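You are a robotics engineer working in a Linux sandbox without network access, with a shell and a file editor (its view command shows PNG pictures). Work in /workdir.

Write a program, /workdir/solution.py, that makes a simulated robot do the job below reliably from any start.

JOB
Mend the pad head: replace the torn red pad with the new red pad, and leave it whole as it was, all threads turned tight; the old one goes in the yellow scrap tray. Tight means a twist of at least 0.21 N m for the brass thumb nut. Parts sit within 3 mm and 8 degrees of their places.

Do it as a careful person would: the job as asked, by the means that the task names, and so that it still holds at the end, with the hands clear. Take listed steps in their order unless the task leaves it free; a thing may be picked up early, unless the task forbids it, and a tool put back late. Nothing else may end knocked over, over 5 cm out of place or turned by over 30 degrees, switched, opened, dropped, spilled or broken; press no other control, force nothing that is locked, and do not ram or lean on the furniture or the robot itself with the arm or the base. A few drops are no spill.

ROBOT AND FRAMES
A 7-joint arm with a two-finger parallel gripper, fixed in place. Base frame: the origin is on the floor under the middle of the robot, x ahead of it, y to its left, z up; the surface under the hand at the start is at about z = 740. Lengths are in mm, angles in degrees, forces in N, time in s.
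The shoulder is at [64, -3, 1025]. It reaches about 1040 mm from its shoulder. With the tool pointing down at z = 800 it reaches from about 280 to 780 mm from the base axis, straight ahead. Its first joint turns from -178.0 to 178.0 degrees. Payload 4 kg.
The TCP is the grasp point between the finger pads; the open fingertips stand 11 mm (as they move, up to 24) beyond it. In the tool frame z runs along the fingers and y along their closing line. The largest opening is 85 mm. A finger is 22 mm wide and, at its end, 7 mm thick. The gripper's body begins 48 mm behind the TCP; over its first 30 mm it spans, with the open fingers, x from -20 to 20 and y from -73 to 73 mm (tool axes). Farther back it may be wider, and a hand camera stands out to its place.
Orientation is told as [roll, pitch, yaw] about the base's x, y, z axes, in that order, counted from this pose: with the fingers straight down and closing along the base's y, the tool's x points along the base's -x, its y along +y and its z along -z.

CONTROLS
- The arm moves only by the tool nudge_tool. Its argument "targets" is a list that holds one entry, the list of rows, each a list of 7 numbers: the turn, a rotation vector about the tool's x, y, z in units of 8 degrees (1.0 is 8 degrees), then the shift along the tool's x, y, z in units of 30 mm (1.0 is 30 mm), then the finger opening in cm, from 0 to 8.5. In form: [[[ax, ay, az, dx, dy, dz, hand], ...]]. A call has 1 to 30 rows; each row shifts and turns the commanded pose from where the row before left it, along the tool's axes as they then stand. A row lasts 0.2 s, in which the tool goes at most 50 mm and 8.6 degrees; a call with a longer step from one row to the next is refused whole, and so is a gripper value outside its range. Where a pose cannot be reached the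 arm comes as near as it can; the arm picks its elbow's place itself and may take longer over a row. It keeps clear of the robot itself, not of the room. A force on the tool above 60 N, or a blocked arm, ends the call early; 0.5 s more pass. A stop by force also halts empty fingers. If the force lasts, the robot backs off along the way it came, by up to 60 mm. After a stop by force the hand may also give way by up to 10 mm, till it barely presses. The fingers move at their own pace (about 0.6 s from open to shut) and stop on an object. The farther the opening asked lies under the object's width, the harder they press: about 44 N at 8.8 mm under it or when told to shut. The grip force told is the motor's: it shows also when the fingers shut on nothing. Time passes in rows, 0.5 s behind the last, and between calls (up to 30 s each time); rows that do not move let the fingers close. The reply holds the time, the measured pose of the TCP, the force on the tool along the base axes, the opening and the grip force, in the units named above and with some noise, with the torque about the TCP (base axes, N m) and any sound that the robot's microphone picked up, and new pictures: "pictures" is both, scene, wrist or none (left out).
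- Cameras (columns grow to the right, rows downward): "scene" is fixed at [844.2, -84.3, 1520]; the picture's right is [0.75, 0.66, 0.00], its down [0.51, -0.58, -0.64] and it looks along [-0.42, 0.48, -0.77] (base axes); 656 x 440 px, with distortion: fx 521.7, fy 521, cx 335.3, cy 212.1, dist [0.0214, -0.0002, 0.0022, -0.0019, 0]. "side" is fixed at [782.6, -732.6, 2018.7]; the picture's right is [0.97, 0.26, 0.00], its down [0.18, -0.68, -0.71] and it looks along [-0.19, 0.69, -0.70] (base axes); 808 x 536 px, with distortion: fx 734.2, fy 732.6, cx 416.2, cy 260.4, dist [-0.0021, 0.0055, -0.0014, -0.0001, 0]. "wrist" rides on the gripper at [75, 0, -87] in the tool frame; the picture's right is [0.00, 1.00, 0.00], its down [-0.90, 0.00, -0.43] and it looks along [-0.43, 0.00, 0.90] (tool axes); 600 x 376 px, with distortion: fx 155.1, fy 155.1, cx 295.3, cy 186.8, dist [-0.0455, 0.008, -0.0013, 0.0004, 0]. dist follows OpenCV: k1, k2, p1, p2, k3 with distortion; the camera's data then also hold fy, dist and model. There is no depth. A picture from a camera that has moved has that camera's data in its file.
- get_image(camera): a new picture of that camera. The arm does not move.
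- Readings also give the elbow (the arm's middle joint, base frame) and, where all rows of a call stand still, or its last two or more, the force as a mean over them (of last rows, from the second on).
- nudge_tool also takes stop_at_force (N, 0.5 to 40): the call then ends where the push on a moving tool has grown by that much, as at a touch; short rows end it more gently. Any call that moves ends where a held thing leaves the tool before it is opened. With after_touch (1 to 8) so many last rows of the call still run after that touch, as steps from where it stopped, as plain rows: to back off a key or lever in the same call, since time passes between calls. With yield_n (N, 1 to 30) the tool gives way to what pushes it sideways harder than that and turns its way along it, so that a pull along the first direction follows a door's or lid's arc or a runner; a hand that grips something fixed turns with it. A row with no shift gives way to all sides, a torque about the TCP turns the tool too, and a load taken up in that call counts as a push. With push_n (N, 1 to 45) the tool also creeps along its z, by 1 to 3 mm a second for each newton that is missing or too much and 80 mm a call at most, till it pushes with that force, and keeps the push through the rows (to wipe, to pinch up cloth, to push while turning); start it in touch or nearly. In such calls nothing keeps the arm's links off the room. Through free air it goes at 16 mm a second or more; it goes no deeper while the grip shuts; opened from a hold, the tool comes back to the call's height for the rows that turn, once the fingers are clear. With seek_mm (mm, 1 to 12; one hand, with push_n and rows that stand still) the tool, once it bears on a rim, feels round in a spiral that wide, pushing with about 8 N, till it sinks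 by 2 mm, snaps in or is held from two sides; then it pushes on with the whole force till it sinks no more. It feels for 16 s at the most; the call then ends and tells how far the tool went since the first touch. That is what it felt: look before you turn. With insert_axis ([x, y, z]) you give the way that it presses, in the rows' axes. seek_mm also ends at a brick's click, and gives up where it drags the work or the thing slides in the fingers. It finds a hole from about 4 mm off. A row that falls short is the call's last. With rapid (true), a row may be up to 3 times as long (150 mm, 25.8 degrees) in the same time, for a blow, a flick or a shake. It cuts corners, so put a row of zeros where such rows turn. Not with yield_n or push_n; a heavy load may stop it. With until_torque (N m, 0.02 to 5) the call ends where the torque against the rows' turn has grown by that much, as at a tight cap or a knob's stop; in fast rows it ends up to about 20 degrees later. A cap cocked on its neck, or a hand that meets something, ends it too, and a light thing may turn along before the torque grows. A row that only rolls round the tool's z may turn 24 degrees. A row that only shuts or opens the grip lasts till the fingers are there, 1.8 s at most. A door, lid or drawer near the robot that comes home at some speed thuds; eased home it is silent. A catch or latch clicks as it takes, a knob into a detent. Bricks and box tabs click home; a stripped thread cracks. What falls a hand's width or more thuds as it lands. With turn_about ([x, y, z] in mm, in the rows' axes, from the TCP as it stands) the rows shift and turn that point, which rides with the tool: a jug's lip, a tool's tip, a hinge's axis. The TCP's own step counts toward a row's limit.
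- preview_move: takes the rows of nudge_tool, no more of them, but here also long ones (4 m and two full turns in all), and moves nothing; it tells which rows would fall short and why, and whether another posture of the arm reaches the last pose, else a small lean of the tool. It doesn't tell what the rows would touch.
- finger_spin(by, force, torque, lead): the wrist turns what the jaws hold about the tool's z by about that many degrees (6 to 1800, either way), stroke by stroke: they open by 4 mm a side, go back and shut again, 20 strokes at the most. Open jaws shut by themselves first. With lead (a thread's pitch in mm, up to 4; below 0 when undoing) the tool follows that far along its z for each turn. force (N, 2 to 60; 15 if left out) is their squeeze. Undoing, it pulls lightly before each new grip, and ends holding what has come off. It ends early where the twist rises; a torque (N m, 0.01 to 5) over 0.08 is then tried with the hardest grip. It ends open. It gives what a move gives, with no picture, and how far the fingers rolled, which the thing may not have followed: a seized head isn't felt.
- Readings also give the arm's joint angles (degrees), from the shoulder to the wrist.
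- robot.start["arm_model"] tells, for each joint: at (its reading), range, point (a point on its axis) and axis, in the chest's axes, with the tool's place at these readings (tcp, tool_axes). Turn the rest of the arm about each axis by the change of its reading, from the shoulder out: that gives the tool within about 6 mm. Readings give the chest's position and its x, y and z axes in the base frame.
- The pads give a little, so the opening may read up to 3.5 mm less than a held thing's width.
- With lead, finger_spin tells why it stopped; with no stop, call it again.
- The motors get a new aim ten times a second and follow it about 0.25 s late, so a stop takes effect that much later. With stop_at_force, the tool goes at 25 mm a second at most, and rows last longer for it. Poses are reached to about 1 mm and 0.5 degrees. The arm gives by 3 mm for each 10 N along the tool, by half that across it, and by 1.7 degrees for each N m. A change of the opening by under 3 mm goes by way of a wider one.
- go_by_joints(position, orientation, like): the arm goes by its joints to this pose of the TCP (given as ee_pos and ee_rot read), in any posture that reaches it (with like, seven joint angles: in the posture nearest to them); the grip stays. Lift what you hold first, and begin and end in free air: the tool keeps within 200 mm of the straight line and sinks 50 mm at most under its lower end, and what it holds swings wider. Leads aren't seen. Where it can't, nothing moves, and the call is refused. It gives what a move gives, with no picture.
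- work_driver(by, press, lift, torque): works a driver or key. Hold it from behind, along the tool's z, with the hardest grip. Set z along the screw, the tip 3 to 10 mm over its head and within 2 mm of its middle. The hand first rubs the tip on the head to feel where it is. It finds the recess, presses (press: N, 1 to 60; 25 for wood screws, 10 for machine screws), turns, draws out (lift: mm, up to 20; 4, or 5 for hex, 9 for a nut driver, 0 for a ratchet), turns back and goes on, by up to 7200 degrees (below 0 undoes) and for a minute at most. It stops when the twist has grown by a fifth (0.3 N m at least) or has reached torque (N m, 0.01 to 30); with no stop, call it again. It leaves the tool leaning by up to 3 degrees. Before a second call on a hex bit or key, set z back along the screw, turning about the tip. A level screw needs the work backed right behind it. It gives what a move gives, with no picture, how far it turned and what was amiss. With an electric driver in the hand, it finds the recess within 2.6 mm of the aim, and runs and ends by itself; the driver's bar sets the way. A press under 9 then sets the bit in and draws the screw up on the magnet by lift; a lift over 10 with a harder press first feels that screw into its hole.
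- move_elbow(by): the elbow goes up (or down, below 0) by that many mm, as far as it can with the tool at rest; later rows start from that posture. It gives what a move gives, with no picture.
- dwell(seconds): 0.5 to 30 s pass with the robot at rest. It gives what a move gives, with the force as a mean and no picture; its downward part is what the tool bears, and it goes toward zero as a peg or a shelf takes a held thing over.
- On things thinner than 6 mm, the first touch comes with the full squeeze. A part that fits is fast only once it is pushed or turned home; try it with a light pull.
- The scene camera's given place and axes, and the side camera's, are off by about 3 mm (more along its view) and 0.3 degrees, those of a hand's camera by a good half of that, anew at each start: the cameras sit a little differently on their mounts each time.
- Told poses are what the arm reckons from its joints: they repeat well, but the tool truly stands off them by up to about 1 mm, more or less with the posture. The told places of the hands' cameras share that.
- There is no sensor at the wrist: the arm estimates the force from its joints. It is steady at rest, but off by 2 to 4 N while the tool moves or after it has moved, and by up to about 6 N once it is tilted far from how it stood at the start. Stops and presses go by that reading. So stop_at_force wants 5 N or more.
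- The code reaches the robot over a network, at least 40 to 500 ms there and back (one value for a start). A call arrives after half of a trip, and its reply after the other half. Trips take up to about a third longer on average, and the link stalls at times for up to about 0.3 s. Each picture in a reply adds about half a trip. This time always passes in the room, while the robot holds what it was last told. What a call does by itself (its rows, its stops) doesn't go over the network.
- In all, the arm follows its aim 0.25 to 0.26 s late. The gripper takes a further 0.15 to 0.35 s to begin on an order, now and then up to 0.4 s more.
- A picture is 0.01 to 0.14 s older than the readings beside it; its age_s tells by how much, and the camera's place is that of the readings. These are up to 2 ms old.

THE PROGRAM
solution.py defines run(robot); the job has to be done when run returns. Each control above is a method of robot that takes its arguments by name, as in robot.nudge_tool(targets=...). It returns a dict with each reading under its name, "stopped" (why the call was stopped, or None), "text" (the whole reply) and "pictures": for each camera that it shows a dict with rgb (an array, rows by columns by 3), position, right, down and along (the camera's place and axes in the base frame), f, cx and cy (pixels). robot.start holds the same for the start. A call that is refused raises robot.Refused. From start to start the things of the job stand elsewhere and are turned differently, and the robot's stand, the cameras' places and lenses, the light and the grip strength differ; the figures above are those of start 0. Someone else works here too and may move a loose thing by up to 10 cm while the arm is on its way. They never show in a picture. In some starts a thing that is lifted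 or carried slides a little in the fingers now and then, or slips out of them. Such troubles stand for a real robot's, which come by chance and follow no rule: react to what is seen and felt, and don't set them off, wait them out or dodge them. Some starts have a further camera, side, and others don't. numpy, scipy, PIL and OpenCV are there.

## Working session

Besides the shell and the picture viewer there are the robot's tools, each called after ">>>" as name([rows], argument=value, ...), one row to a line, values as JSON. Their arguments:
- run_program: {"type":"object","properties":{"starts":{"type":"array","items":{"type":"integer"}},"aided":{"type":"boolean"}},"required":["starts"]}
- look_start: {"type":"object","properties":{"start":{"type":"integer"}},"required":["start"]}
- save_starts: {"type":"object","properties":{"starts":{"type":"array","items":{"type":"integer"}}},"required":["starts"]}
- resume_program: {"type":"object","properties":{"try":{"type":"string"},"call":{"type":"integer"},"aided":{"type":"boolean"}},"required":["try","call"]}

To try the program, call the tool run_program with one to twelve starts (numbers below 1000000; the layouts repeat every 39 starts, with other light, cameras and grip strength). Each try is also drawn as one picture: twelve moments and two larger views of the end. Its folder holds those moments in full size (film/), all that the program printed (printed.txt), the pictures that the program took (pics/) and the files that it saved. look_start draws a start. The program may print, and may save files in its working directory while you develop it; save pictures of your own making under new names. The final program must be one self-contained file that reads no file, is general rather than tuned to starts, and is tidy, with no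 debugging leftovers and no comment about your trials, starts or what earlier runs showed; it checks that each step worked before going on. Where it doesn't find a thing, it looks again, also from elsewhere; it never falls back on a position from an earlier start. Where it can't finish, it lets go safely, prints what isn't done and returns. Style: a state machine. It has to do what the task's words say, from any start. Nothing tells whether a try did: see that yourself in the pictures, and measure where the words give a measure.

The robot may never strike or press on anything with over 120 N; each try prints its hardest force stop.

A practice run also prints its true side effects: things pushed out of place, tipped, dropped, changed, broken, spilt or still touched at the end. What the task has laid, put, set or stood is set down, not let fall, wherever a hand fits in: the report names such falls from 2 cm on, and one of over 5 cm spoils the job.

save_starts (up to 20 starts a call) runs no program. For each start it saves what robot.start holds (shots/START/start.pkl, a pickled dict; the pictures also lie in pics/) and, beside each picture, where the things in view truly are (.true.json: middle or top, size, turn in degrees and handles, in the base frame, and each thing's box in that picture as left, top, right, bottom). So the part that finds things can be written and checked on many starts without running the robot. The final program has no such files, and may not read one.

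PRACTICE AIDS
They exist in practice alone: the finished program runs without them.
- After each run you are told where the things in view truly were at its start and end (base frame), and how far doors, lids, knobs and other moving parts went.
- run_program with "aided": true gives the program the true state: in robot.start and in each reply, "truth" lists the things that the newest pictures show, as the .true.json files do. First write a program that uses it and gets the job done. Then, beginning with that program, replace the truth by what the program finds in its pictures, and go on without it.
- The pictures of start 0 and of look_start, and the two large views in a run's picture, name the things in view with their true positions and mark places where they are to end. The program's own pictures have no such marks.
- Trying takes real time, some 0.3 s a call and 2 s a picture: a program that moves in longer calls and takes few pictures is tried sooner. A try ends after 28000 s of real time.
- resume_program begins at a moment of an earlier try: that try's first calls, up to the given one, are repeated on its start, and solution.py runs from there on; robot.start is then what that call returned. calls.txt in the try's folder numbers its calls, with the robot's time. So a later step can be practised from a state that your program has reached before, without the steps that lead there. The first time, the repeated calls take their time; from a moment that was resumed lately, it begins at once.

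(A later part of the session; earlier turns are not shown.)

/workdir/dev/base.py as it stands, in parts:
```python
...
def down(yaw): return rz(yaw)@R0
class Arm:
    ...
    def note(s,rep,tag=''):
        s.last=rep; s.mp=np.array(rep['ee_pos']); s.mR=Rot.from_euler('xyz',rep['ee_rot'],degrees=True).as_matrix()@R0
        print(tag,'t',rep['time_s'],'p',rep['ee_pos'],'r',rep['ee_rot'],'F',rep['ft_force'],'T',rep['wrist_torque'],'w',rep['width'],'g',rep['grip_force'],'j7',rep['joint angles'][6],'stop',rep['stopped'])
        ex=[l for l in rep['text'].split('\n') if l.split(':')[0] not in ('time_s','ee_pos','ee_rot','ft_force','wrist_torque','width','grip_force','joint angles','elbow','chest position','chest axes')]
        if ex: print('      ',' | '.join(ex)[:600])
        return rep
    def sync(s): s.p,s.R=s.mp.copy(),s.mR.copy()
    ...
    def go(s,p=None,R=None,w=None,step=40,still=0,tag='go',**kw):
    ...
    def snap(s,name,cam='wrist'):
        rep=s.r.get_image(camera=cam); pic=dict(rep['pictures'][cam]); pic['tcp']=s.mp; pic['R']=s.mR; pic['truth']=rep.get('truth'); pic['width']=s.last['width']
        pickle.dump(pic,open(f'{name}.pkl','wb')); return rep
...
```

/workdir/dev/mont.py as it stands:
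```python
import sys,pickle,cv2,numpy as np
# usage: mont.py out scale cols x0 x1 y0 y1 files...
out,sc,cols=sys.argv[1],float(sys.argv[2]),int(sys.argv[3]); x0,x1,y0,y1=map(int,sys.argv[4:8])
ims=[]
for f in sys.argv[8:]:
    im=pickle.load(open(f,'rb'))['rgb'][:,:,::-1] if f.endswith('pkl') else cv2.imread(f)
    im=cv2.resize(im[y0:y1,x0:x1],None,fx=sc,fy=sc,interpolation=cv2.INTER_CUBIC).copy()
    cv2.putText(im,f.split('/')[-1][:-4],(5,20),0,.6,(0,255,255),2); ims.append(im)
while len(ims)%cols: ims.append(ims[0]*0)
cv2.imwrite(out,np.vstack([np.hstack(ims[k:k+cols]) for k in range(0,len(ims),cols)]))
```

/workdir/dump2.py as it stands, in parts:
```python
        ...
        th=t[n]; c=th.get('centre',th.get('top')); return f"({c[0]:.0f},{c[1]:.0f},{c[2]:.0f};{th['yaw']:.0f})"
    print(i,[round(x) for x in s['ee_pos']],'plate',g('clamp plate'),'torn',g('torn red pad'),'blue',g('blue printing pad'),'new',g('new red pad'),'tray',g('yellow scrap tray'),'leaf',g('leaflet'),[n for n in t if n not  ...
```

View /workdir/pics/z.jpg

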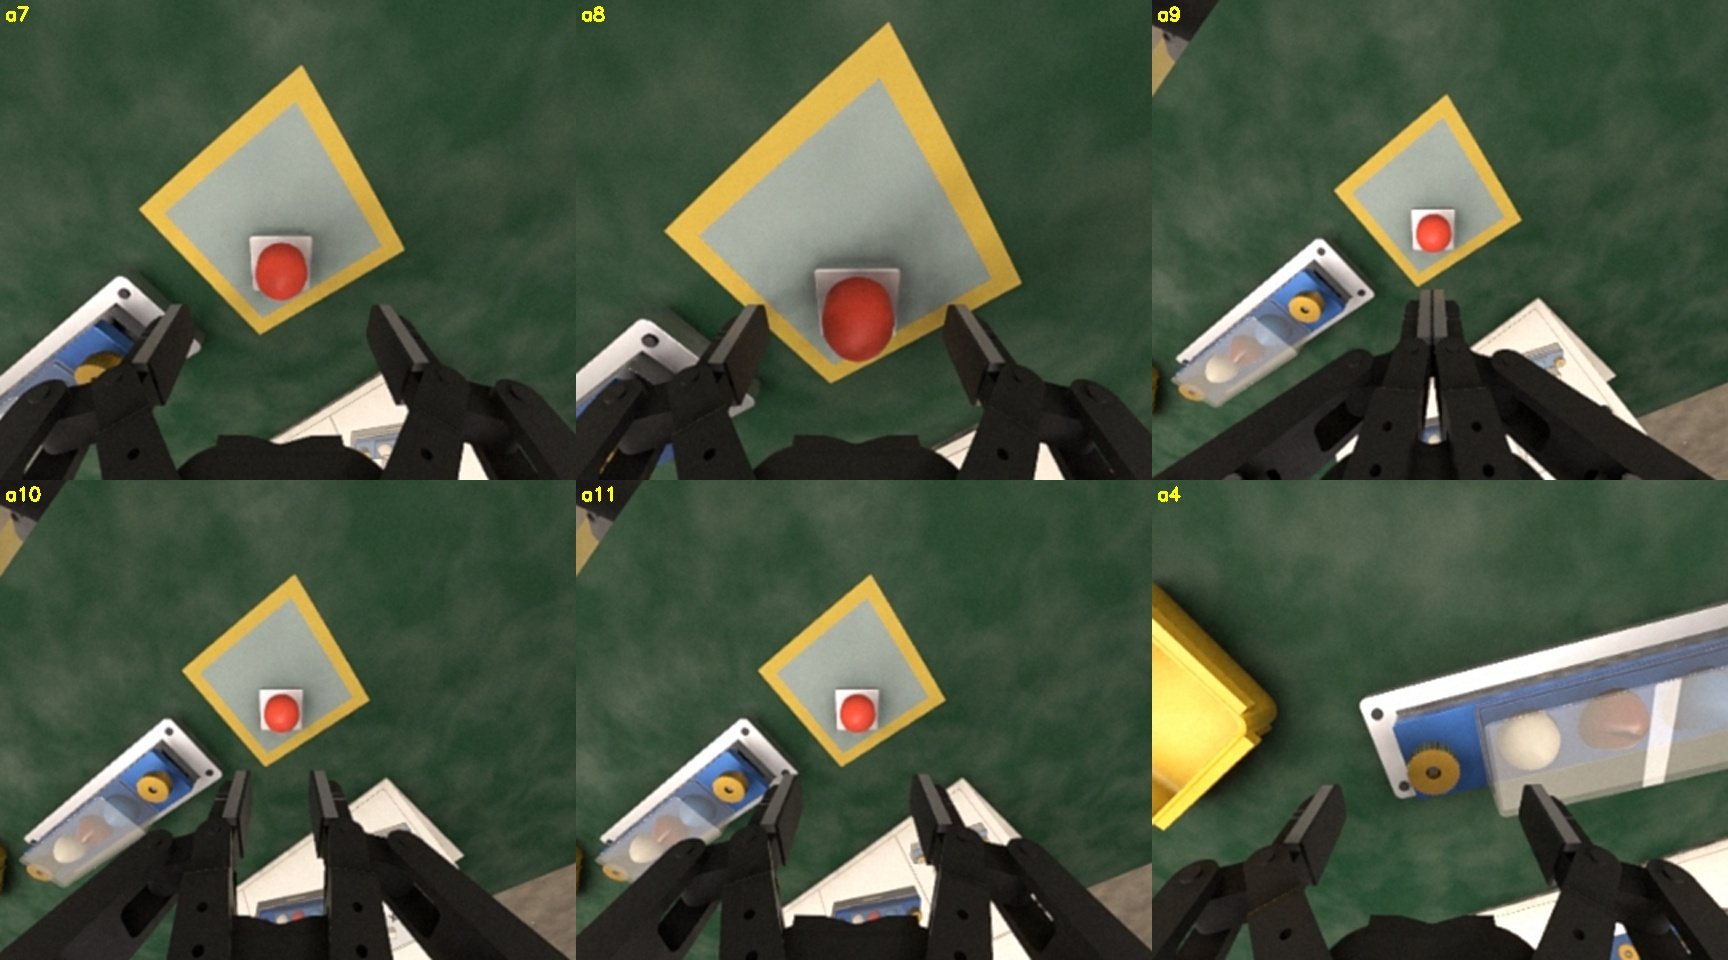

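```bash
cd /workdir; cat > dev/cam.py <<'E'
import numpy as np, cv2, pickle, json, glob
def project(pic,P):
    d=np.asarray(P,float)-pic['position']; z=d@pic['along']; x=d@pic['right']/z; y=d@pic['down']/z
    k1,k2,p1,p2,k3=pic['dist']; r=x*x+y*y; g=1+r*(k1+r*(k2+r*k3))
    return np.stack([pic['cx']+pic['f']*(x*g+2*p1*x*y+p2*(r+2*x*x)),pic['cy']+pic['fy']*(y*g+p1*(r+2*y*y)+2*p2*x*y)],-1)
def ortho(pic,C,yaw,z,ur,vr,res):
    u=np.array([np.cos(np.radians(yaw)),np.sin(np.radians(yaw)),0]); v=np.array([-u[1],u[0],0])
    U,V=np.meshgrid(np.arange(*ur,res),np.arange(*vr,res)[::-1])
    P=np.array([C[0],C[1],z])+U[...,None]*u+V[...,None]*v
    q=project(pic,P).astype(np.float32)
    return cv2.remap(pic['rgb'],q[...,0],q[...,1],cv2.INTER_CUBIC)
def load(i):
    s=pickle.load(open(f'/workdir/shots/{i}/start.pkl','rb')); t={}
    for f in glob.glob(f'/workdir/shots/{i}/pics/*.true.json'):
        for th in json.load(open(f))['things']: t[th['name']]=th
    return s,t
E
python3 - <<'E'
import sys; sys.path.insert(0,'dev')
from cam import *
ims=[]
for i in range(39):
    s,t=load(i); C=t['clamp plate']['centre']
    im=ortho(s['pictures']['scene'],C,-45,740,(-550,550),(-300,300),3)[:,:,::-1].copy()
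    u=np.array([.7071,-.7071]);v=np.array([.7071,.7071]); o=np.array([60,0])-C[:2]
    for r in (720,): cv2.circle(im,(int((o@u+550)/3),int((300-o@v)/3)),r//3,(255,255,0),1)
    cv2.putText(im,str(i),(5,20),0,.7,(0,255,255),2); ims.append(im)
ims.append(ims[0]*0)
cv2.imwrite('pics/z.jpg',np.vstack([np.hstack(ims[k:k+5]) for k in range(0,40,5)]))
E
```

```text
(no output)
```

View /workdir/pics/z.jpg

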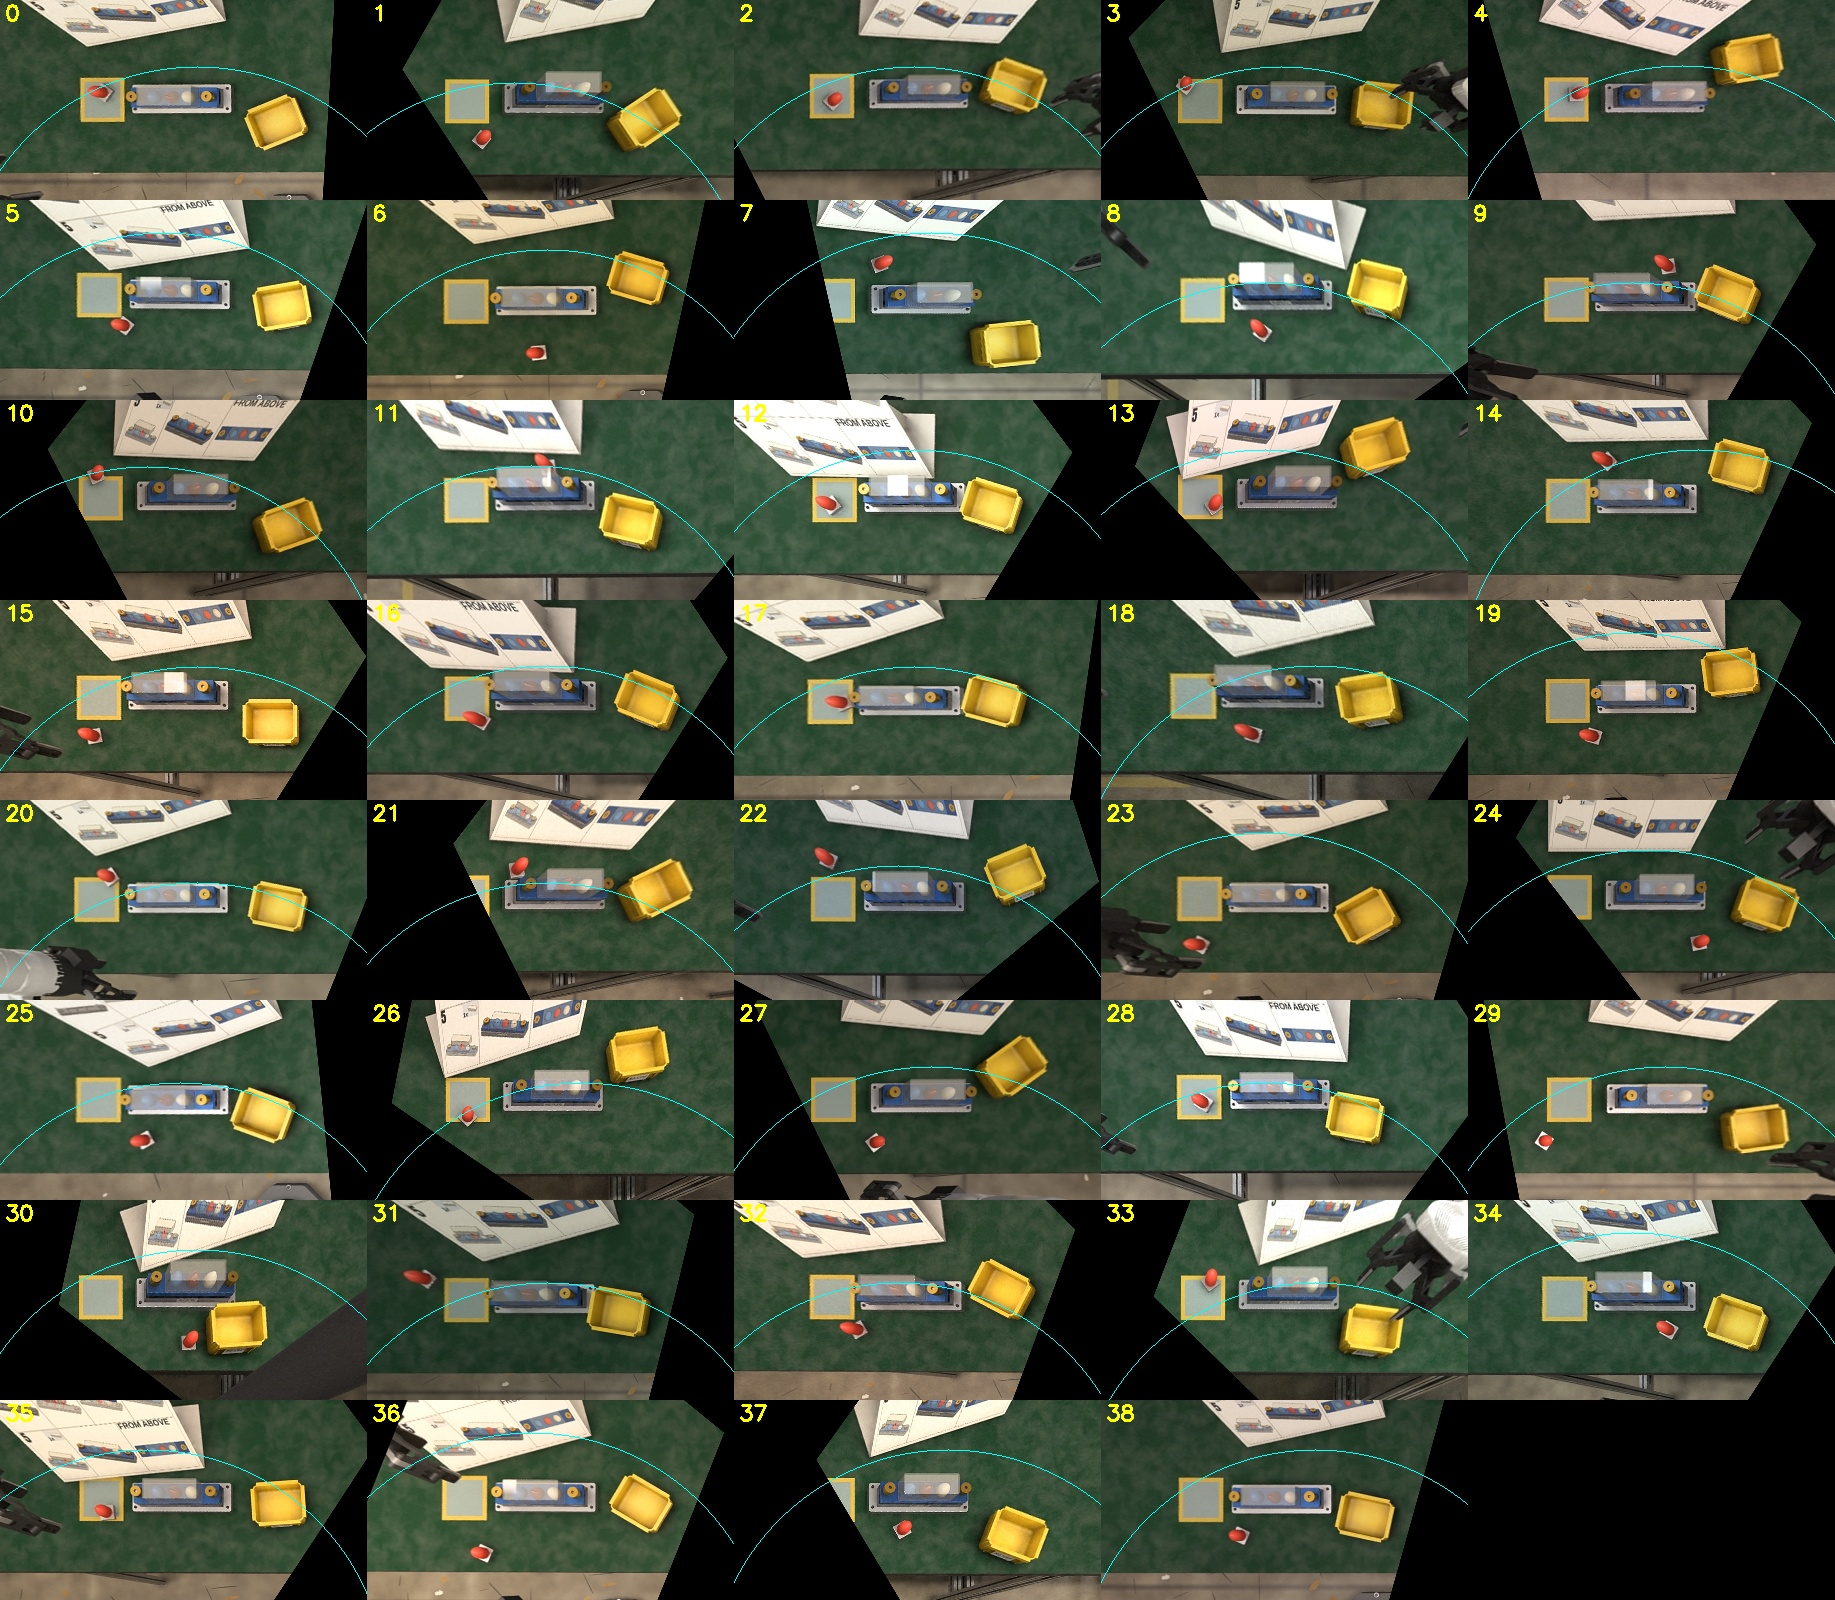

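```bash
cd /workdir; sed -i "s/ex=\[l for l in rep\['text'\].split('\\\\n') if l.split(':')\[0\] not in (/ex=[l for l in rep['text'].split('\\\\n') if not l.startswith('joints allow') and l.split(':')[0] not in (/" dev/base.py; cat >> dev/base.py <<'E'
C=np.array([466.7,466.9,0.]); u=np.array([.7071,-.7071,0]); v=np.array([.7071,.7071,0]); Z=np.array([0,0,1.])
def H(a,b,z): return C+a*u+b*v+z*Z
def show(rep,*names):
    for t in rep['truth']:
        if any(n in t['name'] for n in names): print('   TRUE',t['name'],t['centre'],t['yaw'],t['tilt'],t['foot_top_z'])
E
cat > dev/e2.py <<'E'
def run(robot):
    a=Arm(robot)
    a.go(H(0,-120,850),down(-45))
    for w in (85,56,30):
        a.go(H(0,-120,772),down(-45),w=w,still=3)
        a.go(H(0,-120,745),step=1,stop_at_force=5,tag='touch')
        a.note(robot.dwell(seconds=1))
        a.go(a.p+10*Z,still=2)
    a.go(H(0,-120,860),w=75); a.go(H(0,0,860)); a.go(H(0,0,812),still=2)
    a.go(w=52,still=3); a.snap('b0')
    a.go(H(0,0,822),step=3,still=2)
    a.go(H(0,0,870),still=3); show(a.snap('b1'),'cover')
    a.go(H(-200,-130,870)); a.go(H(-200,-130,780)); a.go(H(-200,-130,765),step=1,stop_at_force=5)
    a.go(w=75,still=2); a.go(H(-200,-130,860)); show(a.snap('b2'),'cover')
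    a.go(H(30,0,860)); a.snap('b3')
    a.go(H(-105,0,840),w=45); a.go(H(-105,0,807),still=3); a.snap('b4')
    r=a.note(robot.finger_spin(by=-360,force=40,torque=0.6,lead=-1.25)); print(r.keys()); a.sync()
    show(a.snap('b5'),'nut')
    r=a.note(robot.finger_spin(by=-720,lead=-1.25)); a.sync()
    show(a.snap('b6'),'nut')
E
cat dev/base.py dev/e2.py > solution.py
```

```text
(no output)
```

>>> run_program(starts=[0], aided=true)

```text
start 0: the program ran to its end; ended at 168 s after 36 calls; force stops 0; side effects: none; picture: runs/004_start0/film.png
truly, at the start (base frame, mm): blue printing pad middle [433.0, 501.0, 783.0], turned -45.0 degrees; new red pad middle [312.0, 651.0, 761.0], turned -171.0 degrees; white printing pad middle [500.0, 433.0, 783.0], turned -45.0 degrees; clamp plate middle [467.0, 467.0, 777.0], turned -45.0 degrees; dust cover middle [467.0, 467.0, 796.0], turned -45.0 degrees; brass thumb nut middle [392.0, 541.0, 788.0], turned -45.0 degrees; brass thumb nut middle [541.0, 393.0, 788.0], turned -45.0 degrees; torn red pad middle [467.0, 467.0, 783.0], turned -45.0 degrees; yellow scrap tray top [620.0, 212.0, 744.0], turned -23.0 degrees; pad head middle [467.0, 467.0, 771.0], turned -45.0 degrees
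truly, at the end (base frame, mm): blue printing pad middle [433.0, 501.0, 783.0], turned -45.0 degrees; new red pad middle [312.0, 651.0, 761.0], turned -171.0 degrees; white printing pad middle [500.0, 433.0, 783.0], turned -45.0 degrees; clamp plate middle [467.0, 467.0, 777.0], turned -45.0 degrees; dust cover middle [233.0, 517.0, 756.0], turned -45.0 degrees; brass thumb nut middle [392.0, 541.0, 792.0], turned -45.0 degrees; brass thumb nut middle [541.0, 393.0, 788.0], turned -45.0 degrees; torn red pad middle [466.0, 467.0, 783.0], turned -45.0 degrees; yellow scrap tray top [620.0, 212.0, 744.0], turned -23.0 degrees; pad head middle [467.0, 467.0, 771.0], turned -45.0 degrees; leaflet middle [601.0, 743.0, 873.0], turned -35.0 degrees; scrap tray middle [620.0, 212.0, 760.0], turned -23.0 degrees
6.2, 870.3] r [0.0, -0.3, -44.8] F [0.2, -1.1, 0.4] T [0.1, 0.0, 0.02] w 56.0 g 13.1 j7 67.7 stop None
go [233.4 516.4 780. ] t 43.2 p [233.9, 516.3, 780.3] r [-0.1, -0.2, -44.8] F [0.5, -0.7, 0.3] T [0.05, 0.06, 0.02] w 56.0 g 12.5 j7 69.1 stop None
go [233.4 516.4 765. ] t 46.4 p [233.3, 516.2, 772.2] r [-0.1, -0.1, -44.8] F [-0.1, -0.1, 0.8] T [0.05, 0.07, 0.07] w 56.0 g 13.2 j7 69.1 stop stopped in row 13: the force on the tool changed by as much as was asked; the commanded pose now lies on the row's line, as far along as the tool got
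       stopped in row 13: the force on the tool changed by as much as was asked; the commanded pose now lies on the row's line, as far along as the tool got
go [233.3 516.2 772.2] t 48.2 p [233.3, 516.2, 772.2] r [-0.1, -0.1, -44.8] F [0.1, 0.1, 0.5] T [0.01, 0.09, 0.05] w 75.7 g 0.1 j7 69.1 stop None
       mean force: [-0.02, 0.1, 0.65]
go [233.4 516.4 860. ] t 49.5 p [233.4, 516.5, 859.9] r [0.0, -0.1, -44.8] F [-0.3, 2.2, -0.5] T [-0.31, 0.05, -0.02] w 75.7 g 0.0 j7 67.6 stop None
   TRUE dust cover [233.0, 517.0, 756.0] -45.0 0 [740.0, 772.0]
go [487.9 445.7 860. ] t 52.0 p [487.1, 446.5, 859.5] r [-0.2, 0.1, -44.7] F [-0.5, 0.4, -1.0] T [-0.06, 0.02, 0.08] w 75.7 g 0.1 j7 92.3 stop None
go [392.5 541.1 840. ] t 53.9 p [393.1, 541.5, 840.4] r [-0.1, -0.4, -44.8] F [-0.6, -0.8, 0.6] T [0.13, -0.08, 0.0] w 45.5 g 0.1 j7 80.1 stop None
go [392.5 541.1 807. ] t 55.4 p [391.9, 541.8, 807.0] r [-0.1, -0.1, -44.8] F [-0.4, -0.6, 0.5] T [0.1, -0.04, -0.03] w 45.5 g 0.0 j7 80.2 stop None
       mean force: [-0.69, -0.45, -0.23]
 t 95.5 p [392.1, 541.3, 809.5] r [0.0, 0.0, -44.9] F [1.3, -1.4, 0.9] T [0.15, 0.17, 0.07] w 44.7 g 0.0 j7 72.6 stop None
       mean force: [1.44, -1.19, 0.77] | fingers rolled: -360.0 | strokes: 4
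dict_keys(['stopped', 'text', 'time_s', 'ee_pos', 'ee_rot', 'ft_force', 'mean force', 'wrist_torque', 'width', 'grip_force', 'joint angles', 'elbow', 'chest position', 'chest axes', 'fingers rolled', 'strokes', 'truth', 'pictures'])
   TRUE brass thumb nut [392.0, 541.0, 789.0] -45.0 0 [781.0, 797.0]
   TRUE brass thumb nut [541.0, 393.0, 788.0] -45.0 0 [780.0, 796.0]
 t 167.8 p [392.6, 541.2, 812.9] r [-0.5, -0.4, -44.8] F [-0.9, -0.4, 0.2] T [0.08, -0.09, -0.05] w 44.7 g 0.0 j7 67.1 stop None
       mean force: [-0.9, -0.42, 0.14] | fingers rolled: -720.0 | strokes: 6
   TRUE brass thumb nut [392.0, 541.0, 792.0] -45.0 0 [784.0, 800.0]
   TRUE brass thumb nut [541.0, 393.0, 788.0] -45.0 0 [780.0, 796.0]
```

```bash
cd /workdir; head -32 $(ls -d runs/* | tail -1)/printed.txt
```

```text
 t 0.0 p [323.8, 343.7, 1078.0] r [0.0, 0.0, 0.0] F [0.0, 0.0, 0.0] T [0.0, 0.0, 0.0] w 85.3 g 0.0 j7 127.7 stop None
go [381.8 382.  850. ] t 2.0 p [382.0, 382.1, 850.1] r [0.1, -0.2, -44.8] F [-0.8, -1.0, 0.7] T [0.09, -0.06, -0.04] w 85.3 g 0.1 j7 91.3 stop None
go [381.8 382.  772. ] t 3.7 p [381.4, 381.7, 772.1] r [0.2, -0.2, -44.8] F [-0.2, -1.0, 0.7] T [0.19, 0.03, 0.02] w 85.3 g 0.1 j7 91.7 stop None
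       mean force: [0.26, -0.62, 0.04]
touch [381.8 382.  745. ] t 9.5 p [381.8, 382.2, 750.9] r [0.0, -0.2, -44.8] F [-2.1, -2.7, 1.5] T [0.27, -0.24, 0.13] w 85.3 g 0.4 j7 92.5 stop stopped in row 25: the force on the tool changed by as much as was asked; the commanded pose now lies on the row's line, as far along as the tool got
       stopped in row 25: the force on the tool changed by as much as was asked; the commanded pose now lies on the row's line, as far along as the tool got
 t 11.2 p [381.9, 382.4, 751.0] r [0.1, -0.2, -44.8] F [-2.1, -2.8, 1.3] T [0.27, -0.24, 0.14] w 85.3 g 0.2 j7 92.5 stop None
       mean force: [-2.21, -2.87, 1.43]
go [381.8 382.2 760.9] t 12.6 p [382.0, 381.8, 760.4] r [0.2, -0.2, -44.8] F [-1.1, -0.5, 0.0] T [0.02, -0.19, 0.06] w 85.3 g 0.1 j7 92.3 stop None
       mean force: [-0.85, -0.07, 0.05]
go [381.8 382.  772. ] t 14.1 p [381.6, 381.7, 771.9] r [0.1, 0.3, -45.3] F [-1.6, 0.1, -0.4] T [0.0, -0.21, -0.1] w 56.0 g 0.0 j7 92.2 stop None
       mean force: [-1.44, -0.45, -0.23]
touch [381.8 382.  745. ] t 18.1 p [382.1, 381.1, 759.8] r [0.1, 0.3, -45.3] F [-1.2, -0.3, 0.0] T [-0.04, -0.12, 0.08] w 56.3 g 0.1 j7 92.2 stop stopped in row 16: the force on the tool changed by as much as was asked; the commanded pose now lies on the row's line, as far along as the tool got
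       stopped in row 16: the force on the tool changed by as much as was asked; the commanded pose now lies on the row's line, as far along as the tool got
 t 19.8 p [382.1, 381.1, 759.8] r [0.1, 0.3, -45.3] F [-1.1, -0.4, -0.2] T [-0.04, -0.12, 0.08] w 56.3 g 0.6 j7 92.2 stop None
       mean force: [-1.1, -0.41, -0.33]
go [382.1 381.1 769.8] t 21.1 p [382.4, 381.5, 769.1] r [0.1, 0.3, -45.3] F [-1.5, -1.2, -1.0] T [0.13, -0.24, 0.01] w 56.0 g 0.0 j7 92.0 stop None
       mean force: [-1.45, -1.25, -0.82]
go [381.8 382.  772. ] t 22.7 p [381.3, 382.5, 771.6] r [0.0, -0.2, -44.8] F [-0.2, -0.9, -0.4] T [0.09, 0.0, 0.08] w 29.9 g 0.0 j7 91.6 stop None
       mean force: [-0.28, -0.94, -0.62]
touch [381.8 382.  745. ] t 25.8 p [382.0, 383.1, 763.4] r [0.0, -0.2, -44.8] F [-0.5, -0.7, 0.9] T [0.09, 0.04, 0.13] w 30.4 g 0.0 j7 91.6 stop stopped in row 12: the force on the tool changed by as much as was asked; the commanded pose now lies on the row's line, as far along as the tool got
       stopped in row 12: the force on the tool changed by as much as was asked; the commanded pose now lies on the row's line, as far along as the tool got
 t 27.5 p [382.0, 383.2, 763.4] r [0.0, -0.2, -44.8] F [-0.6, -0.6, 0.3] T [0.09, 0.02, 0.12] w 30.4 g 0.0 j7 91.6 stop None
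       mean force: [-0.5, -0.59, 0.54]
go [382.  383.1 773.4] t 28.8 p [381.3, 382.5, 773.6] r [0.0, -0.2, -44.8] F [-0.5, -1.1, 0.1] T [0.22, 0.0, -0.03] w 29.9 g 0.0 j7 91.3 stop None
       mean force: [-0.49, -1.15, 0.36]
go [381.8 382.  860. ] t 30.7 p [381.8, 381.2, 860.2] r [-0.1, -0.1, -44.7] F [0.3, -1.2, 1.0] T [0.1, 0.1, -0.09] w 75.7 g 0.1 j7 89.8 stop None
go [466.7 466.9 860. ] t 32.1 p [467.0, 466.2, 859.4] r [-0.2, -0.1, -44.7] F [-1.0, 0.7, 0.4] T [-0.12, -0.13, 0.13] w 75.7 g 0.1 j7 90.2 stop None
go [466.7 466.9 812. ] t 33.7 p [466.1, 465.8, 811.8] r [-0.1, -0.1, -44.7] F [-1.7, -0.3, 1.2] T [0.02, -0.09, -0.05] w 75.7 g 0.1 j7 90.2 stop None
       mean force: [-0.75, -0.32, 1.12]
go [466.7 466.9 812. ] t 35.6 p [466.3, 466.1, 812.2] r [-0.1, -0.1, -44.8] F [-1.3, -0.8, 0.9] T [0.1, -0.07, -0.07] w 56.0 g 12.6 j7 90.2 stop None
       mean force: [-1.1, -0.62, 0.9]
```

```bash
cd /workdir/runs/004_start0; tail -5 calls.txt; ls -l --time-style=full-iso *.pkl | cut -c 40-; python3 ../../dev/mont.py ../../pics/z.jpg 2.2 3 170 420 0 300 b0.pkl b1.pkl b2.pkl b3.pkl b4.pkl b6.pkl
```

```text
32 55.6 s get_image
33 95.5 s finger_spin
34 95.8 s get_image
35 167.8 s finger_spin
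36 168.0 s get_image
-23 13:27:02.473271234 +0000 b0.pkl
-23 13:27:10.173094409 +0000 b1.pkl
-23 13:27:22.784392575 +0000 b2.pkl
-23 13:27:25.391221260 +0000 b3.pkl
-23 13:27:29.210182533 +0000 b4.pkl
-23 13:28:52.849542549 +0000 b5.pkl
-23 13:30:43.118015104 +0000 b6.pkl
```

View /workdir/pics/z.jpg

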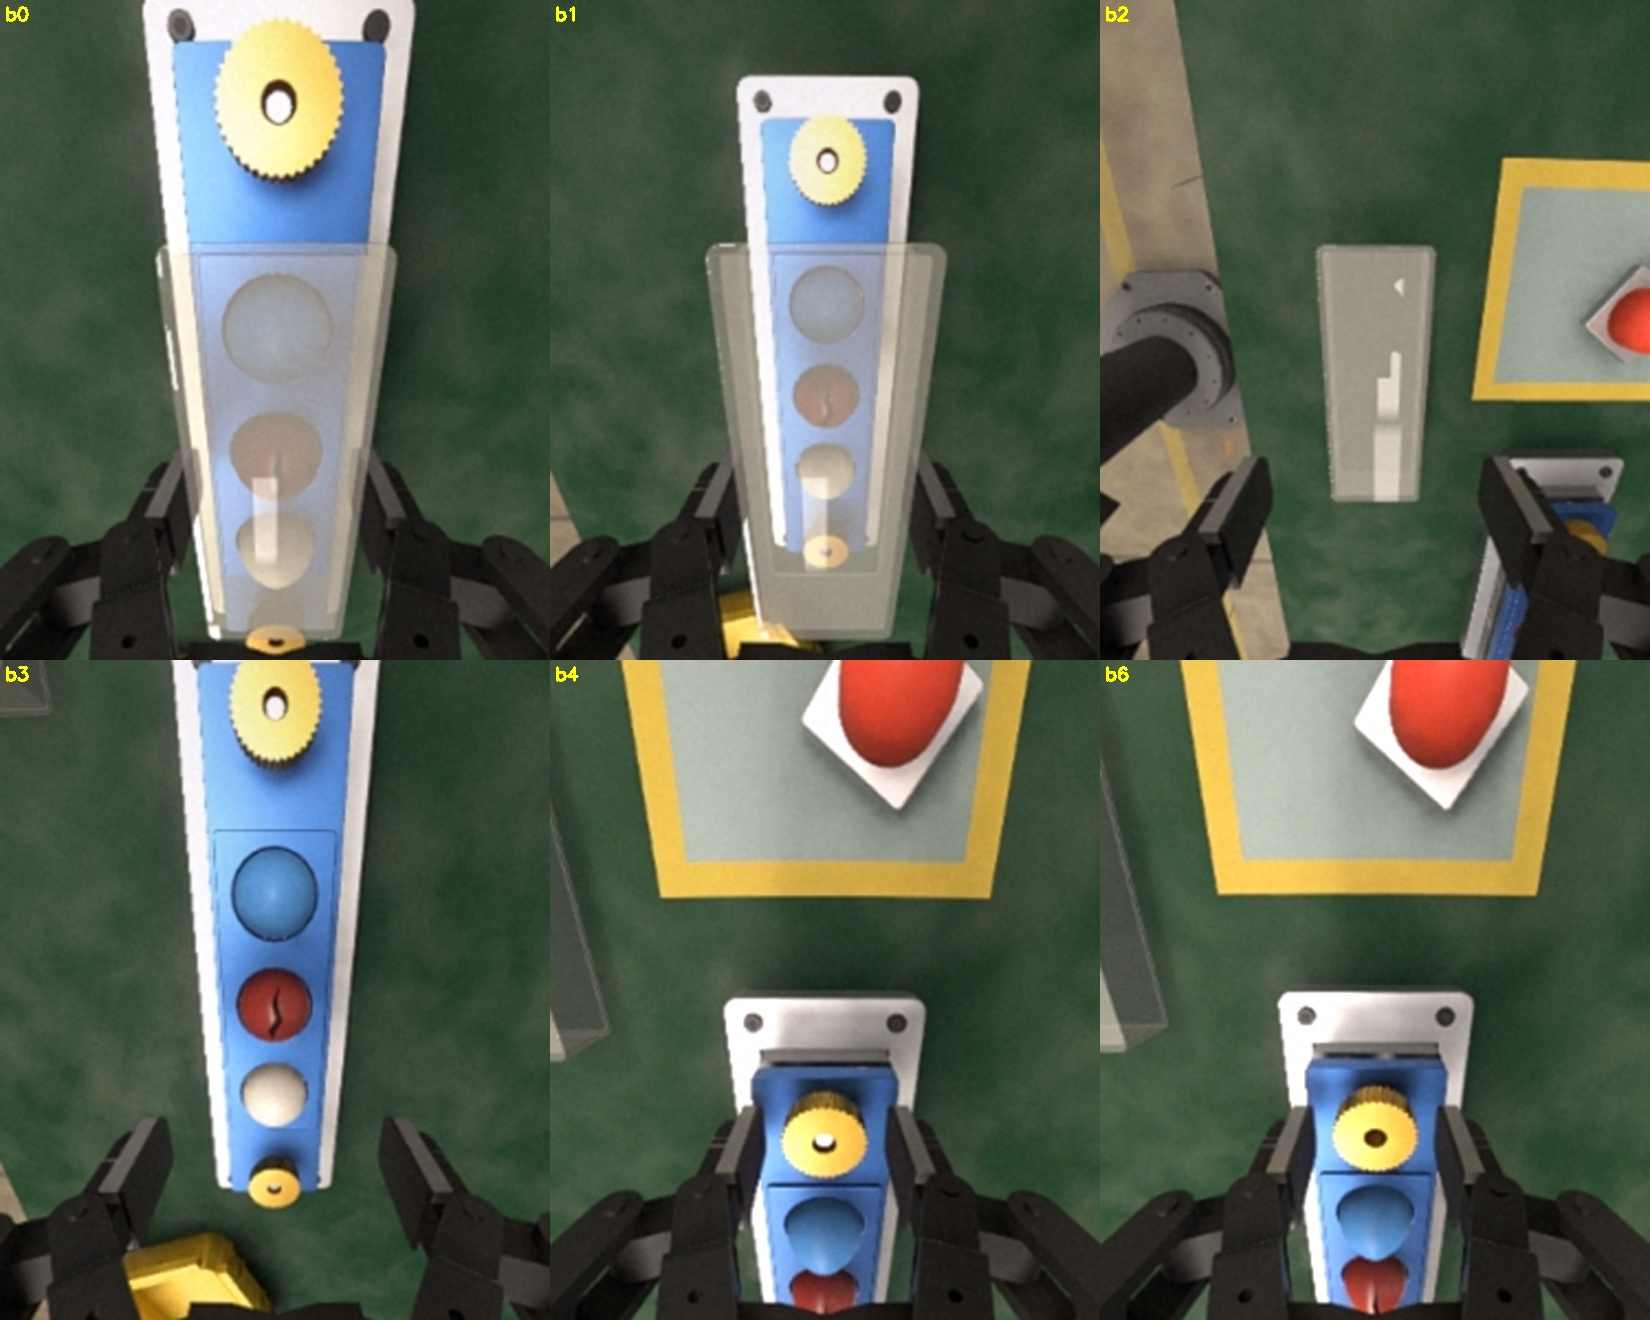

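```bash
cd /workdir; sed -i "s/'stop',rep\['stopped'\])/'STOP' if rep['stopped'] else '')/; s/if ex: print('      ',' | '.join(ex)\[:600\])/if ex: print('      ',' | '.join(ex)[:300])/" dev/base.py; cat > dev/e3.py <<'E'
def run(robot):
    import time
    a=Arm(robot); a.w=40
    def roll(deg,dz,w):
        n=int(np.ceil(abs(deg)/24)); return [[0,0,deg/n/8,0,0,dz/n/30,w/10]]*n
    def hold(w,n=1): return [[0,0,0,0,0,0,w/10]]*n
    def do(rows,tag,**k): return a.note(robot.nudge_tool(targets=[rows],**k),tag)
    do(roll(216,0,40),'back')
    for k in range(14):
        w=20 if k==0 else 26
        do(hold(w)+roll(-288,-1.0,w),'undo')
        r=do([[0,0,0,0,0,-2/30,w/10]]+hold(w,2),'pull')
        if k in(3,): show(a.snap(f'c{k}'),'nut')
        if k>1 and r['mean force'][2]>-2.5:
            print('free?',k); show(a.snap('cf'),'nut')
            r=do([[0,0,0,0,0,-1/30,w/10]]*6,'pull',stop_at_force=6)
            show(a.snap('cg'),'nut')
            break
        do([[0,0,0,0,0,2/30,w/10]]+hold(39)+roll(288,0,39),'back')
E
cat dev/base.py dev/e3.py > solution.py
```

```text
(no output)
```

>>> resume_program(try="004_start0", call=31, aided=true)

```text
start 0: the program ran to its end; ended at 160 s after 28 calls; force stops 0; side effects: ph nut0 is still touched; picture: runs/005_start0/film.png
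truly, at the start (base frame, mm): blue printing pad middle [433.0, 501.0, 783.0], turned -45.0 degrees; new red pad middle [312.0, 651.0, 761.0], turned -171.0 degrees; white printing pad middle [500.0, 433.0, 783.0], turned -45.0 degrees; clamp plate middle [467.0, 467.0, 777.0], turned -45.0 degrees; dust cover middle [467.0, 467.0, 796.0], turned -45.0 degrees; brass thumb nut middle [392.0, 541.0, 788.0], turned -45.0 degrees; brass thumb nut middle [541.0, 393.0, 788.0], turned -45.0 degrees; torn red pad middle [467.0, 467.0, 783.0], turned -45.0 degrees; yellow scrap tray top [620.0, 212.0, 744.0], turned -23.0 degrees; pad head middle [467.0, 467.0, 771.0], turned -45.0 degrees
truly, at the end (base frame, mm): blue printing pad middle [433.0, 501.0, 783.0], turned -45.0 degrees; new red pad middle [312.0, 651.0, 761.0], turned -171.0 degrees; white printing pad middle [501.0, 433.0, 783.0], turned -45.0 degrees; clamp plate middle [467.0, 467.0, 777.0], turned -45.0 degrees; dust cover middle [233.0, 517.0, 756.0], turned -45.0 degrees; brass thumb nut middle [392.0, 541.0, 804.0], turned 72.0 degrees; brass thumb nut middle [541.0, 393.0, 788.0], turned -45.0 degrees; torn red pad middle [467.0, 467.0, 783.0], turned -45.0 degrees; yellow scrap tray top [620.0, 212.0, 744.0], turned -23.0 degrees; pad head middle [467.0, 467.0, 771.0], turned -45.0 degrees; leaflet middle [601.0, 743.0, 873.0], turned -35.0 degrees; scrap tray middle [620.0, 212.0, 760.0], turned -23.0 degrees
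.27, -0.03] w 39.1 g 0.1 j7 -112.7 
undo t 104.2 p [392.7, 541.5, 811.6] r [-0.1, 0.1, 27.1] F [0.4, 0.7, -0.6] T [0.04, 0.14, -0.03] w 28.7 g 11.1 j7 120.5 
pull t 105.5 p [392.6, 541.5, 811.6] r [-0.2, 0.1, 27.2] F [0.4, 1.1, -5.3] T [-0.01, 0.12, -0.04] w 28.7 g 11.3 j7 120.7 
       mean force: [0.71, 1.14, -4.59]
   TRUE brass thumb nut [392.0, 541.0, 792.0] 12.0 0 [784.0, 800.0]
   TRUE brass thumb nut [541.0, 393.0, 788.0] -45.0 0 [780.0, 796.0]
back t 111.6 p [392.0, 541.9, 812.1] r [-0.1, -0.1, 98.8] F [-1.0, -0.1, 0.2] T [0.06, -0.06, -0.07] w 38.9 g 0.1 j7 -112.3 
undo t 117.3 p [392.7, 541.6, 812.9] r [-0.2, -0.1, 27.1] F [-0.7, -2.0, -0.8] T [0.17, 0.07, 0.02] w 29.9 g 16.1 j7 122.5 
pull t 118.6 p [392.8, 541.6, 812.9] r [-0.2, -0.1, 27.0] F [0.2, -0.9, -5.2] T [0.19, 0.05, 0.03] w 29.9 g 16.3 j7 122.3 
       mean force: [0.16, -0.86, -4.6]
back t 124.2 p [391.5, 542.0, 813.1] r [-0.1, 0.1, 99.0] F [0.1, -0.3, 0.9] T [0.07, 0.01, 0.02] w 39.1 g 0.0 j7 -111.7 
undo t 129.9 p [392.3, 541.3, 814.2] r [-0.2, -0.2, 27.5] F [-1.8, 0.9, 0.0] T [-0.14, -0.01, -0.07] w 28.7 g 11.2 j7 121.0 
pull t 131.2 p [392.3, 541.3, 814.2] r [-0.3, -0.1, 27.3] F [-0.1, 0.9, -4.6] T [-0.03, 0.05, -0.06] w 28.7 g 11.2 j7 120.9 
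       mean force: [-0.16, 1.0, -3.85]
back t 137.1 p [392.3, 542.0, 815.4] r [-0.1, 0.0, 98.7] F [-0.2, -0.2, -0.8] T [-0.01, 0.02, -0.04] w 38.9 g 0.0 j7 -114.4 
undo t 142.7 p [392.4, 541.6, 815.6] r [-0.2, 0.0, 27.4] F [-1.2, 0.6, -0.1] T [-0.21, -0.03, -0.02] w 29.9 g 15.6 j7 121.3 
pull t 144.1 p [392.4, 541.6, 815.6] r [-0.1, 0.0, 27.4] F [-0.6, 1.8, -5.2] T [-0.15, -0.12, 0.04] w 29.9 g 16.1 j7 121.3 
       mean force: [-0.32, 1.91, -4.59]
back t 149.9 p [391.8, 542.0, 815.6] r [-0.1, -0.1, 98.8] F [0.2, -1.1, 1.4] T [0.22, 0.06, 0.09] w 39.1 g 0.0 j7 -114.3 
undo t 155.6 p [392.5, 541.5, 816.3] r [-0.2, 0.0, 27.2] F [1.3, -1.7, 0.5] T [0.29, 0.19, -0.07] w 28.7 g 10.9 j7 121.7 
pull t 156.9 p [392.5, 541.6, 818.7] r [-0.2, 0.1, 27.2] F [0.0, -1.2, 0.3] T [0.13, 0.1, -0.1] w 28.7 g 11.1 j7 121.8 
       mean force: [0.03, -1.37, 0.11]
free? 7
   TRUE brass thumb nut [392.0, 541.0, 798.0] 72.0 1 [790.0, 806.0]
   TRUE brass thumb nut [541.0, 393.0, 788.0] -45.0 0 [780.0, 796.0]
pull t 159.2 p [392.3, 541.4, 824.8] r [-0.2, 0.1, 27.1] F [0.4, -0.4, -0.8] T [0.01, 0.12, -0.11] w 28.7 g 11.0 j7 122.0 
   TRUE brass thumb nut [392.0, 541.0, 804.0] 72.0 1 [796.0, 813.0]
   TRUE brass thumb nut [541.0, 393.0, 788.0] -45.0 0 [780.0, 796.0]
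```

```bash
cd /workdir; head -12 $(ls -d runs/* | tail -1)/printed.txt
```

```text
 t 55.4 p [392.1, 541.7, 806.9] r [-0.1, -0.1, -44.8] F [-0.4, -0.6, 0.5] T [0.1, -0.04, -0.03] w 45.5 g 0.1 j7 80.2 
       mean force: [-0.69, -0.45, -0.23]
back t 59.6 p [392.1, 542.3, 807.6] r [-0.1, 0.3, 99.0] F [-1.0, -1.4, 0.4] T [0.24, -0.03, -0.01] w 40.0 g 0.0 j7 -111.8 
undo t 65.5 p [392.9, 541.6, 808.1] r [-0.2, 0.1, 27.3] F [-1.2, -1.5, -4.6] T [0.18, -0.06, 0.06] w 29.6 g 39.3 j7 123.2 
pull t 66.8 p [392.9, 541.6, 808.1] r [-0.3, 0.1, 27.2] F [-0.1, -1.6, -6.4] T [0.31, 0.21, 0.0] w 29.6 g 38.9 j7 123.2 
       mean force: [-0.46, -1.02, -5.93]
back t 72.6 p [392.5, 541.6, 808.7] r [-0.1, 0.1, 98.8] F [1.5, -1.7, 0.1] T [0.17, 0.34, 0.15] w 38.9 g 0.2 j7 -112.3 
undo t 78.3 p [392.4, 541.6, 809.6] r [-0.1, -0.1, 27.2] F [-2.2, -1.6, -1.1] T [0.21, -0.29, -0.01] w 28.7 g 12.7 j7 121.3 
pull t 79.6 p [392.5, 541.6, 809.6] r [-0.2, 0.0, 27.0] F [-1.6, -1.6, -5.7] T [0.31, -0.26, 0.0] w 28.7 g 12.9 j7 121.2 
       mean force: [-1.61, -1.27, -5.1]
back t 85.6 p [391.9, 542.1, 810.0] r [0.0, 0.1, 99.1] F [1.1, 1.1, -1.3] T [-0.17, 0.28, 0.08] w 38.9 g 0.0 j7 -111.0 
undo t 91.3 p [392.6, 541.5, 810.5] r [-0.2, -0.2, 27.2] F [-0.2, -1.4, 0.8] T [0.13, 0.01, 0.08] w 29.9 g 16.4 j7 121.9 
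```

```bash
cd /workdir; tail -2 runs/005_start0/calls.txt; cat >> dev/base.py <<'E'
def roll(deg,dz,w):
    n=int(np.ceil(abs(deg)/24)); return [[0,0,deg/n/8,0,0,dz/n/30,w/10]]*n
def hold(w,n=1): return [[0,0,0,0,0,0,w/10]]*n
def do(a,rows,tag,**k):
    r=a.note(a.r.nudge_tool(targets=[rows],**k),tag)
    for row in rows:
        a.p=a.p+a.R@np.array(row[3:6])*30; a.R=a.R@Rot.from_rotvec(np.array(row[:3])*8.,degrees=True).as_matrix(); a.w=row[6]*10
    if r['stopped']: a.sync()
    return r
E
cat > dev/e4.py <<'E'
def run(robot):
    a=Arm(robot); a.w=26
    a.go(H(-105,0,845),down(-45)); a.snap('d0')
    a.go(H(-60,-20,845)); a.snap('d1')
    a.go(H(-105,-100,845)); a.go(H(150,-190,790)); a.snap('d2')
    a.go(H(150,-190,772)); a.go(H(150,-190,760),step=2,stop_at_force=5); a.go(w=45,still=2); a.go(H(150,-190,800)); show(a.snap('d3'),'nut')
    a.go(H(150,-190,850)); a.go(H(105,0,850),down(-90)); a.go(H(105,0,807),w=40,still=1)
    do(a,roll(160,0,40),'back')
    for k in range(10):
        w=20 if k==0 else 26
        do(a,hold(w)+roll(-280,-0.97,w),'undo')
        if k>=6:
            z=a.mp[2]
            do(a,[[0,0,0,0,0,-2/30,w/10]],'pull')
            if a.mp[2]>z+1: break
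            do(a,[[0,0,0,0,0,2/30,w/10]],'ret')
        do(a,hold(38)+roll(280,0,38),'back')
    print('strokes',k+1); show(a.snap('d4'),'nut')
    a.go(a.p+10*Z,step=3); a.go(H(105,0,845),down(-45))
    a.go(H(80,-190,845)); a.go(H(80,-190,772)); a.go(H(80,-190,760),step=2,stop_at_force=5); a.go(w=45,still=2); a.go(H(80,-190,850))
    a.go(H(0,0,850),w=72); a.snap('d5')
    a.go(H(0,0,792),still=1); a.go(w=48,still=3); a.snap('d6')
    a.go(H(0,0,835),step=4,still=2); show(a.snap('d7'),'plate','pad')
    a.go(H(0,-105,835)); a.go(H(0,-105,770)); a.snap('d8'); a.go(H(0,-105,755),step=2,stop_at_force=5); a.go(w=72,still=2); a.go(H(0,-105,850)); show(a.snap('d9'),'plate')
    a.go(H(0,0,850),w=55); a.snap('d10')
    a.go(H(0,0,797),still=1); a.go(w=30,still=3); a.snap('d11')
    a.go(H(0,0,810),step=3); a.go(H(0,0,850),still=2); show(a.snap('d12'),'pad')
    a.go(H(60,0,850)); a.snap('d13')
    a.go([620,212,850]); a.snap('d14'); a.go([620,212,788]); a.go([620,212,770],step=2,stop_at_force=5); a.go(w=55,still=2); a.go([620,212,850],w=55); show(a.snap('d15'),'torn')
    a.go(H(70,0,850),w=85); a.go(H(70,0,820)); a.snap('d16'); a.go(H(-60,0,820)); a.snap('d17'); a.go(H(0,0,820),down(35)); a.snap('d18');a.go(H(-105,0,810),down(35)); a.snap('d19')
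    a.go(H(-105,0,850)); a.go([312,651,850],down(9),w=60); a.go([312,651,775],still=1); a.go(w=30,still=3); a.snap('d20'); a.go([312,651,850]); show(a.snap('d21'),'new')
    a.go(H(0,0,850),down(-45),still=2); show(a.snap('d22'),'new')
E
cat dev/base.py dev/e4.py > solution.py
```

```text
58 159.2 s nudge_tool
59 159.4 s get_image
```

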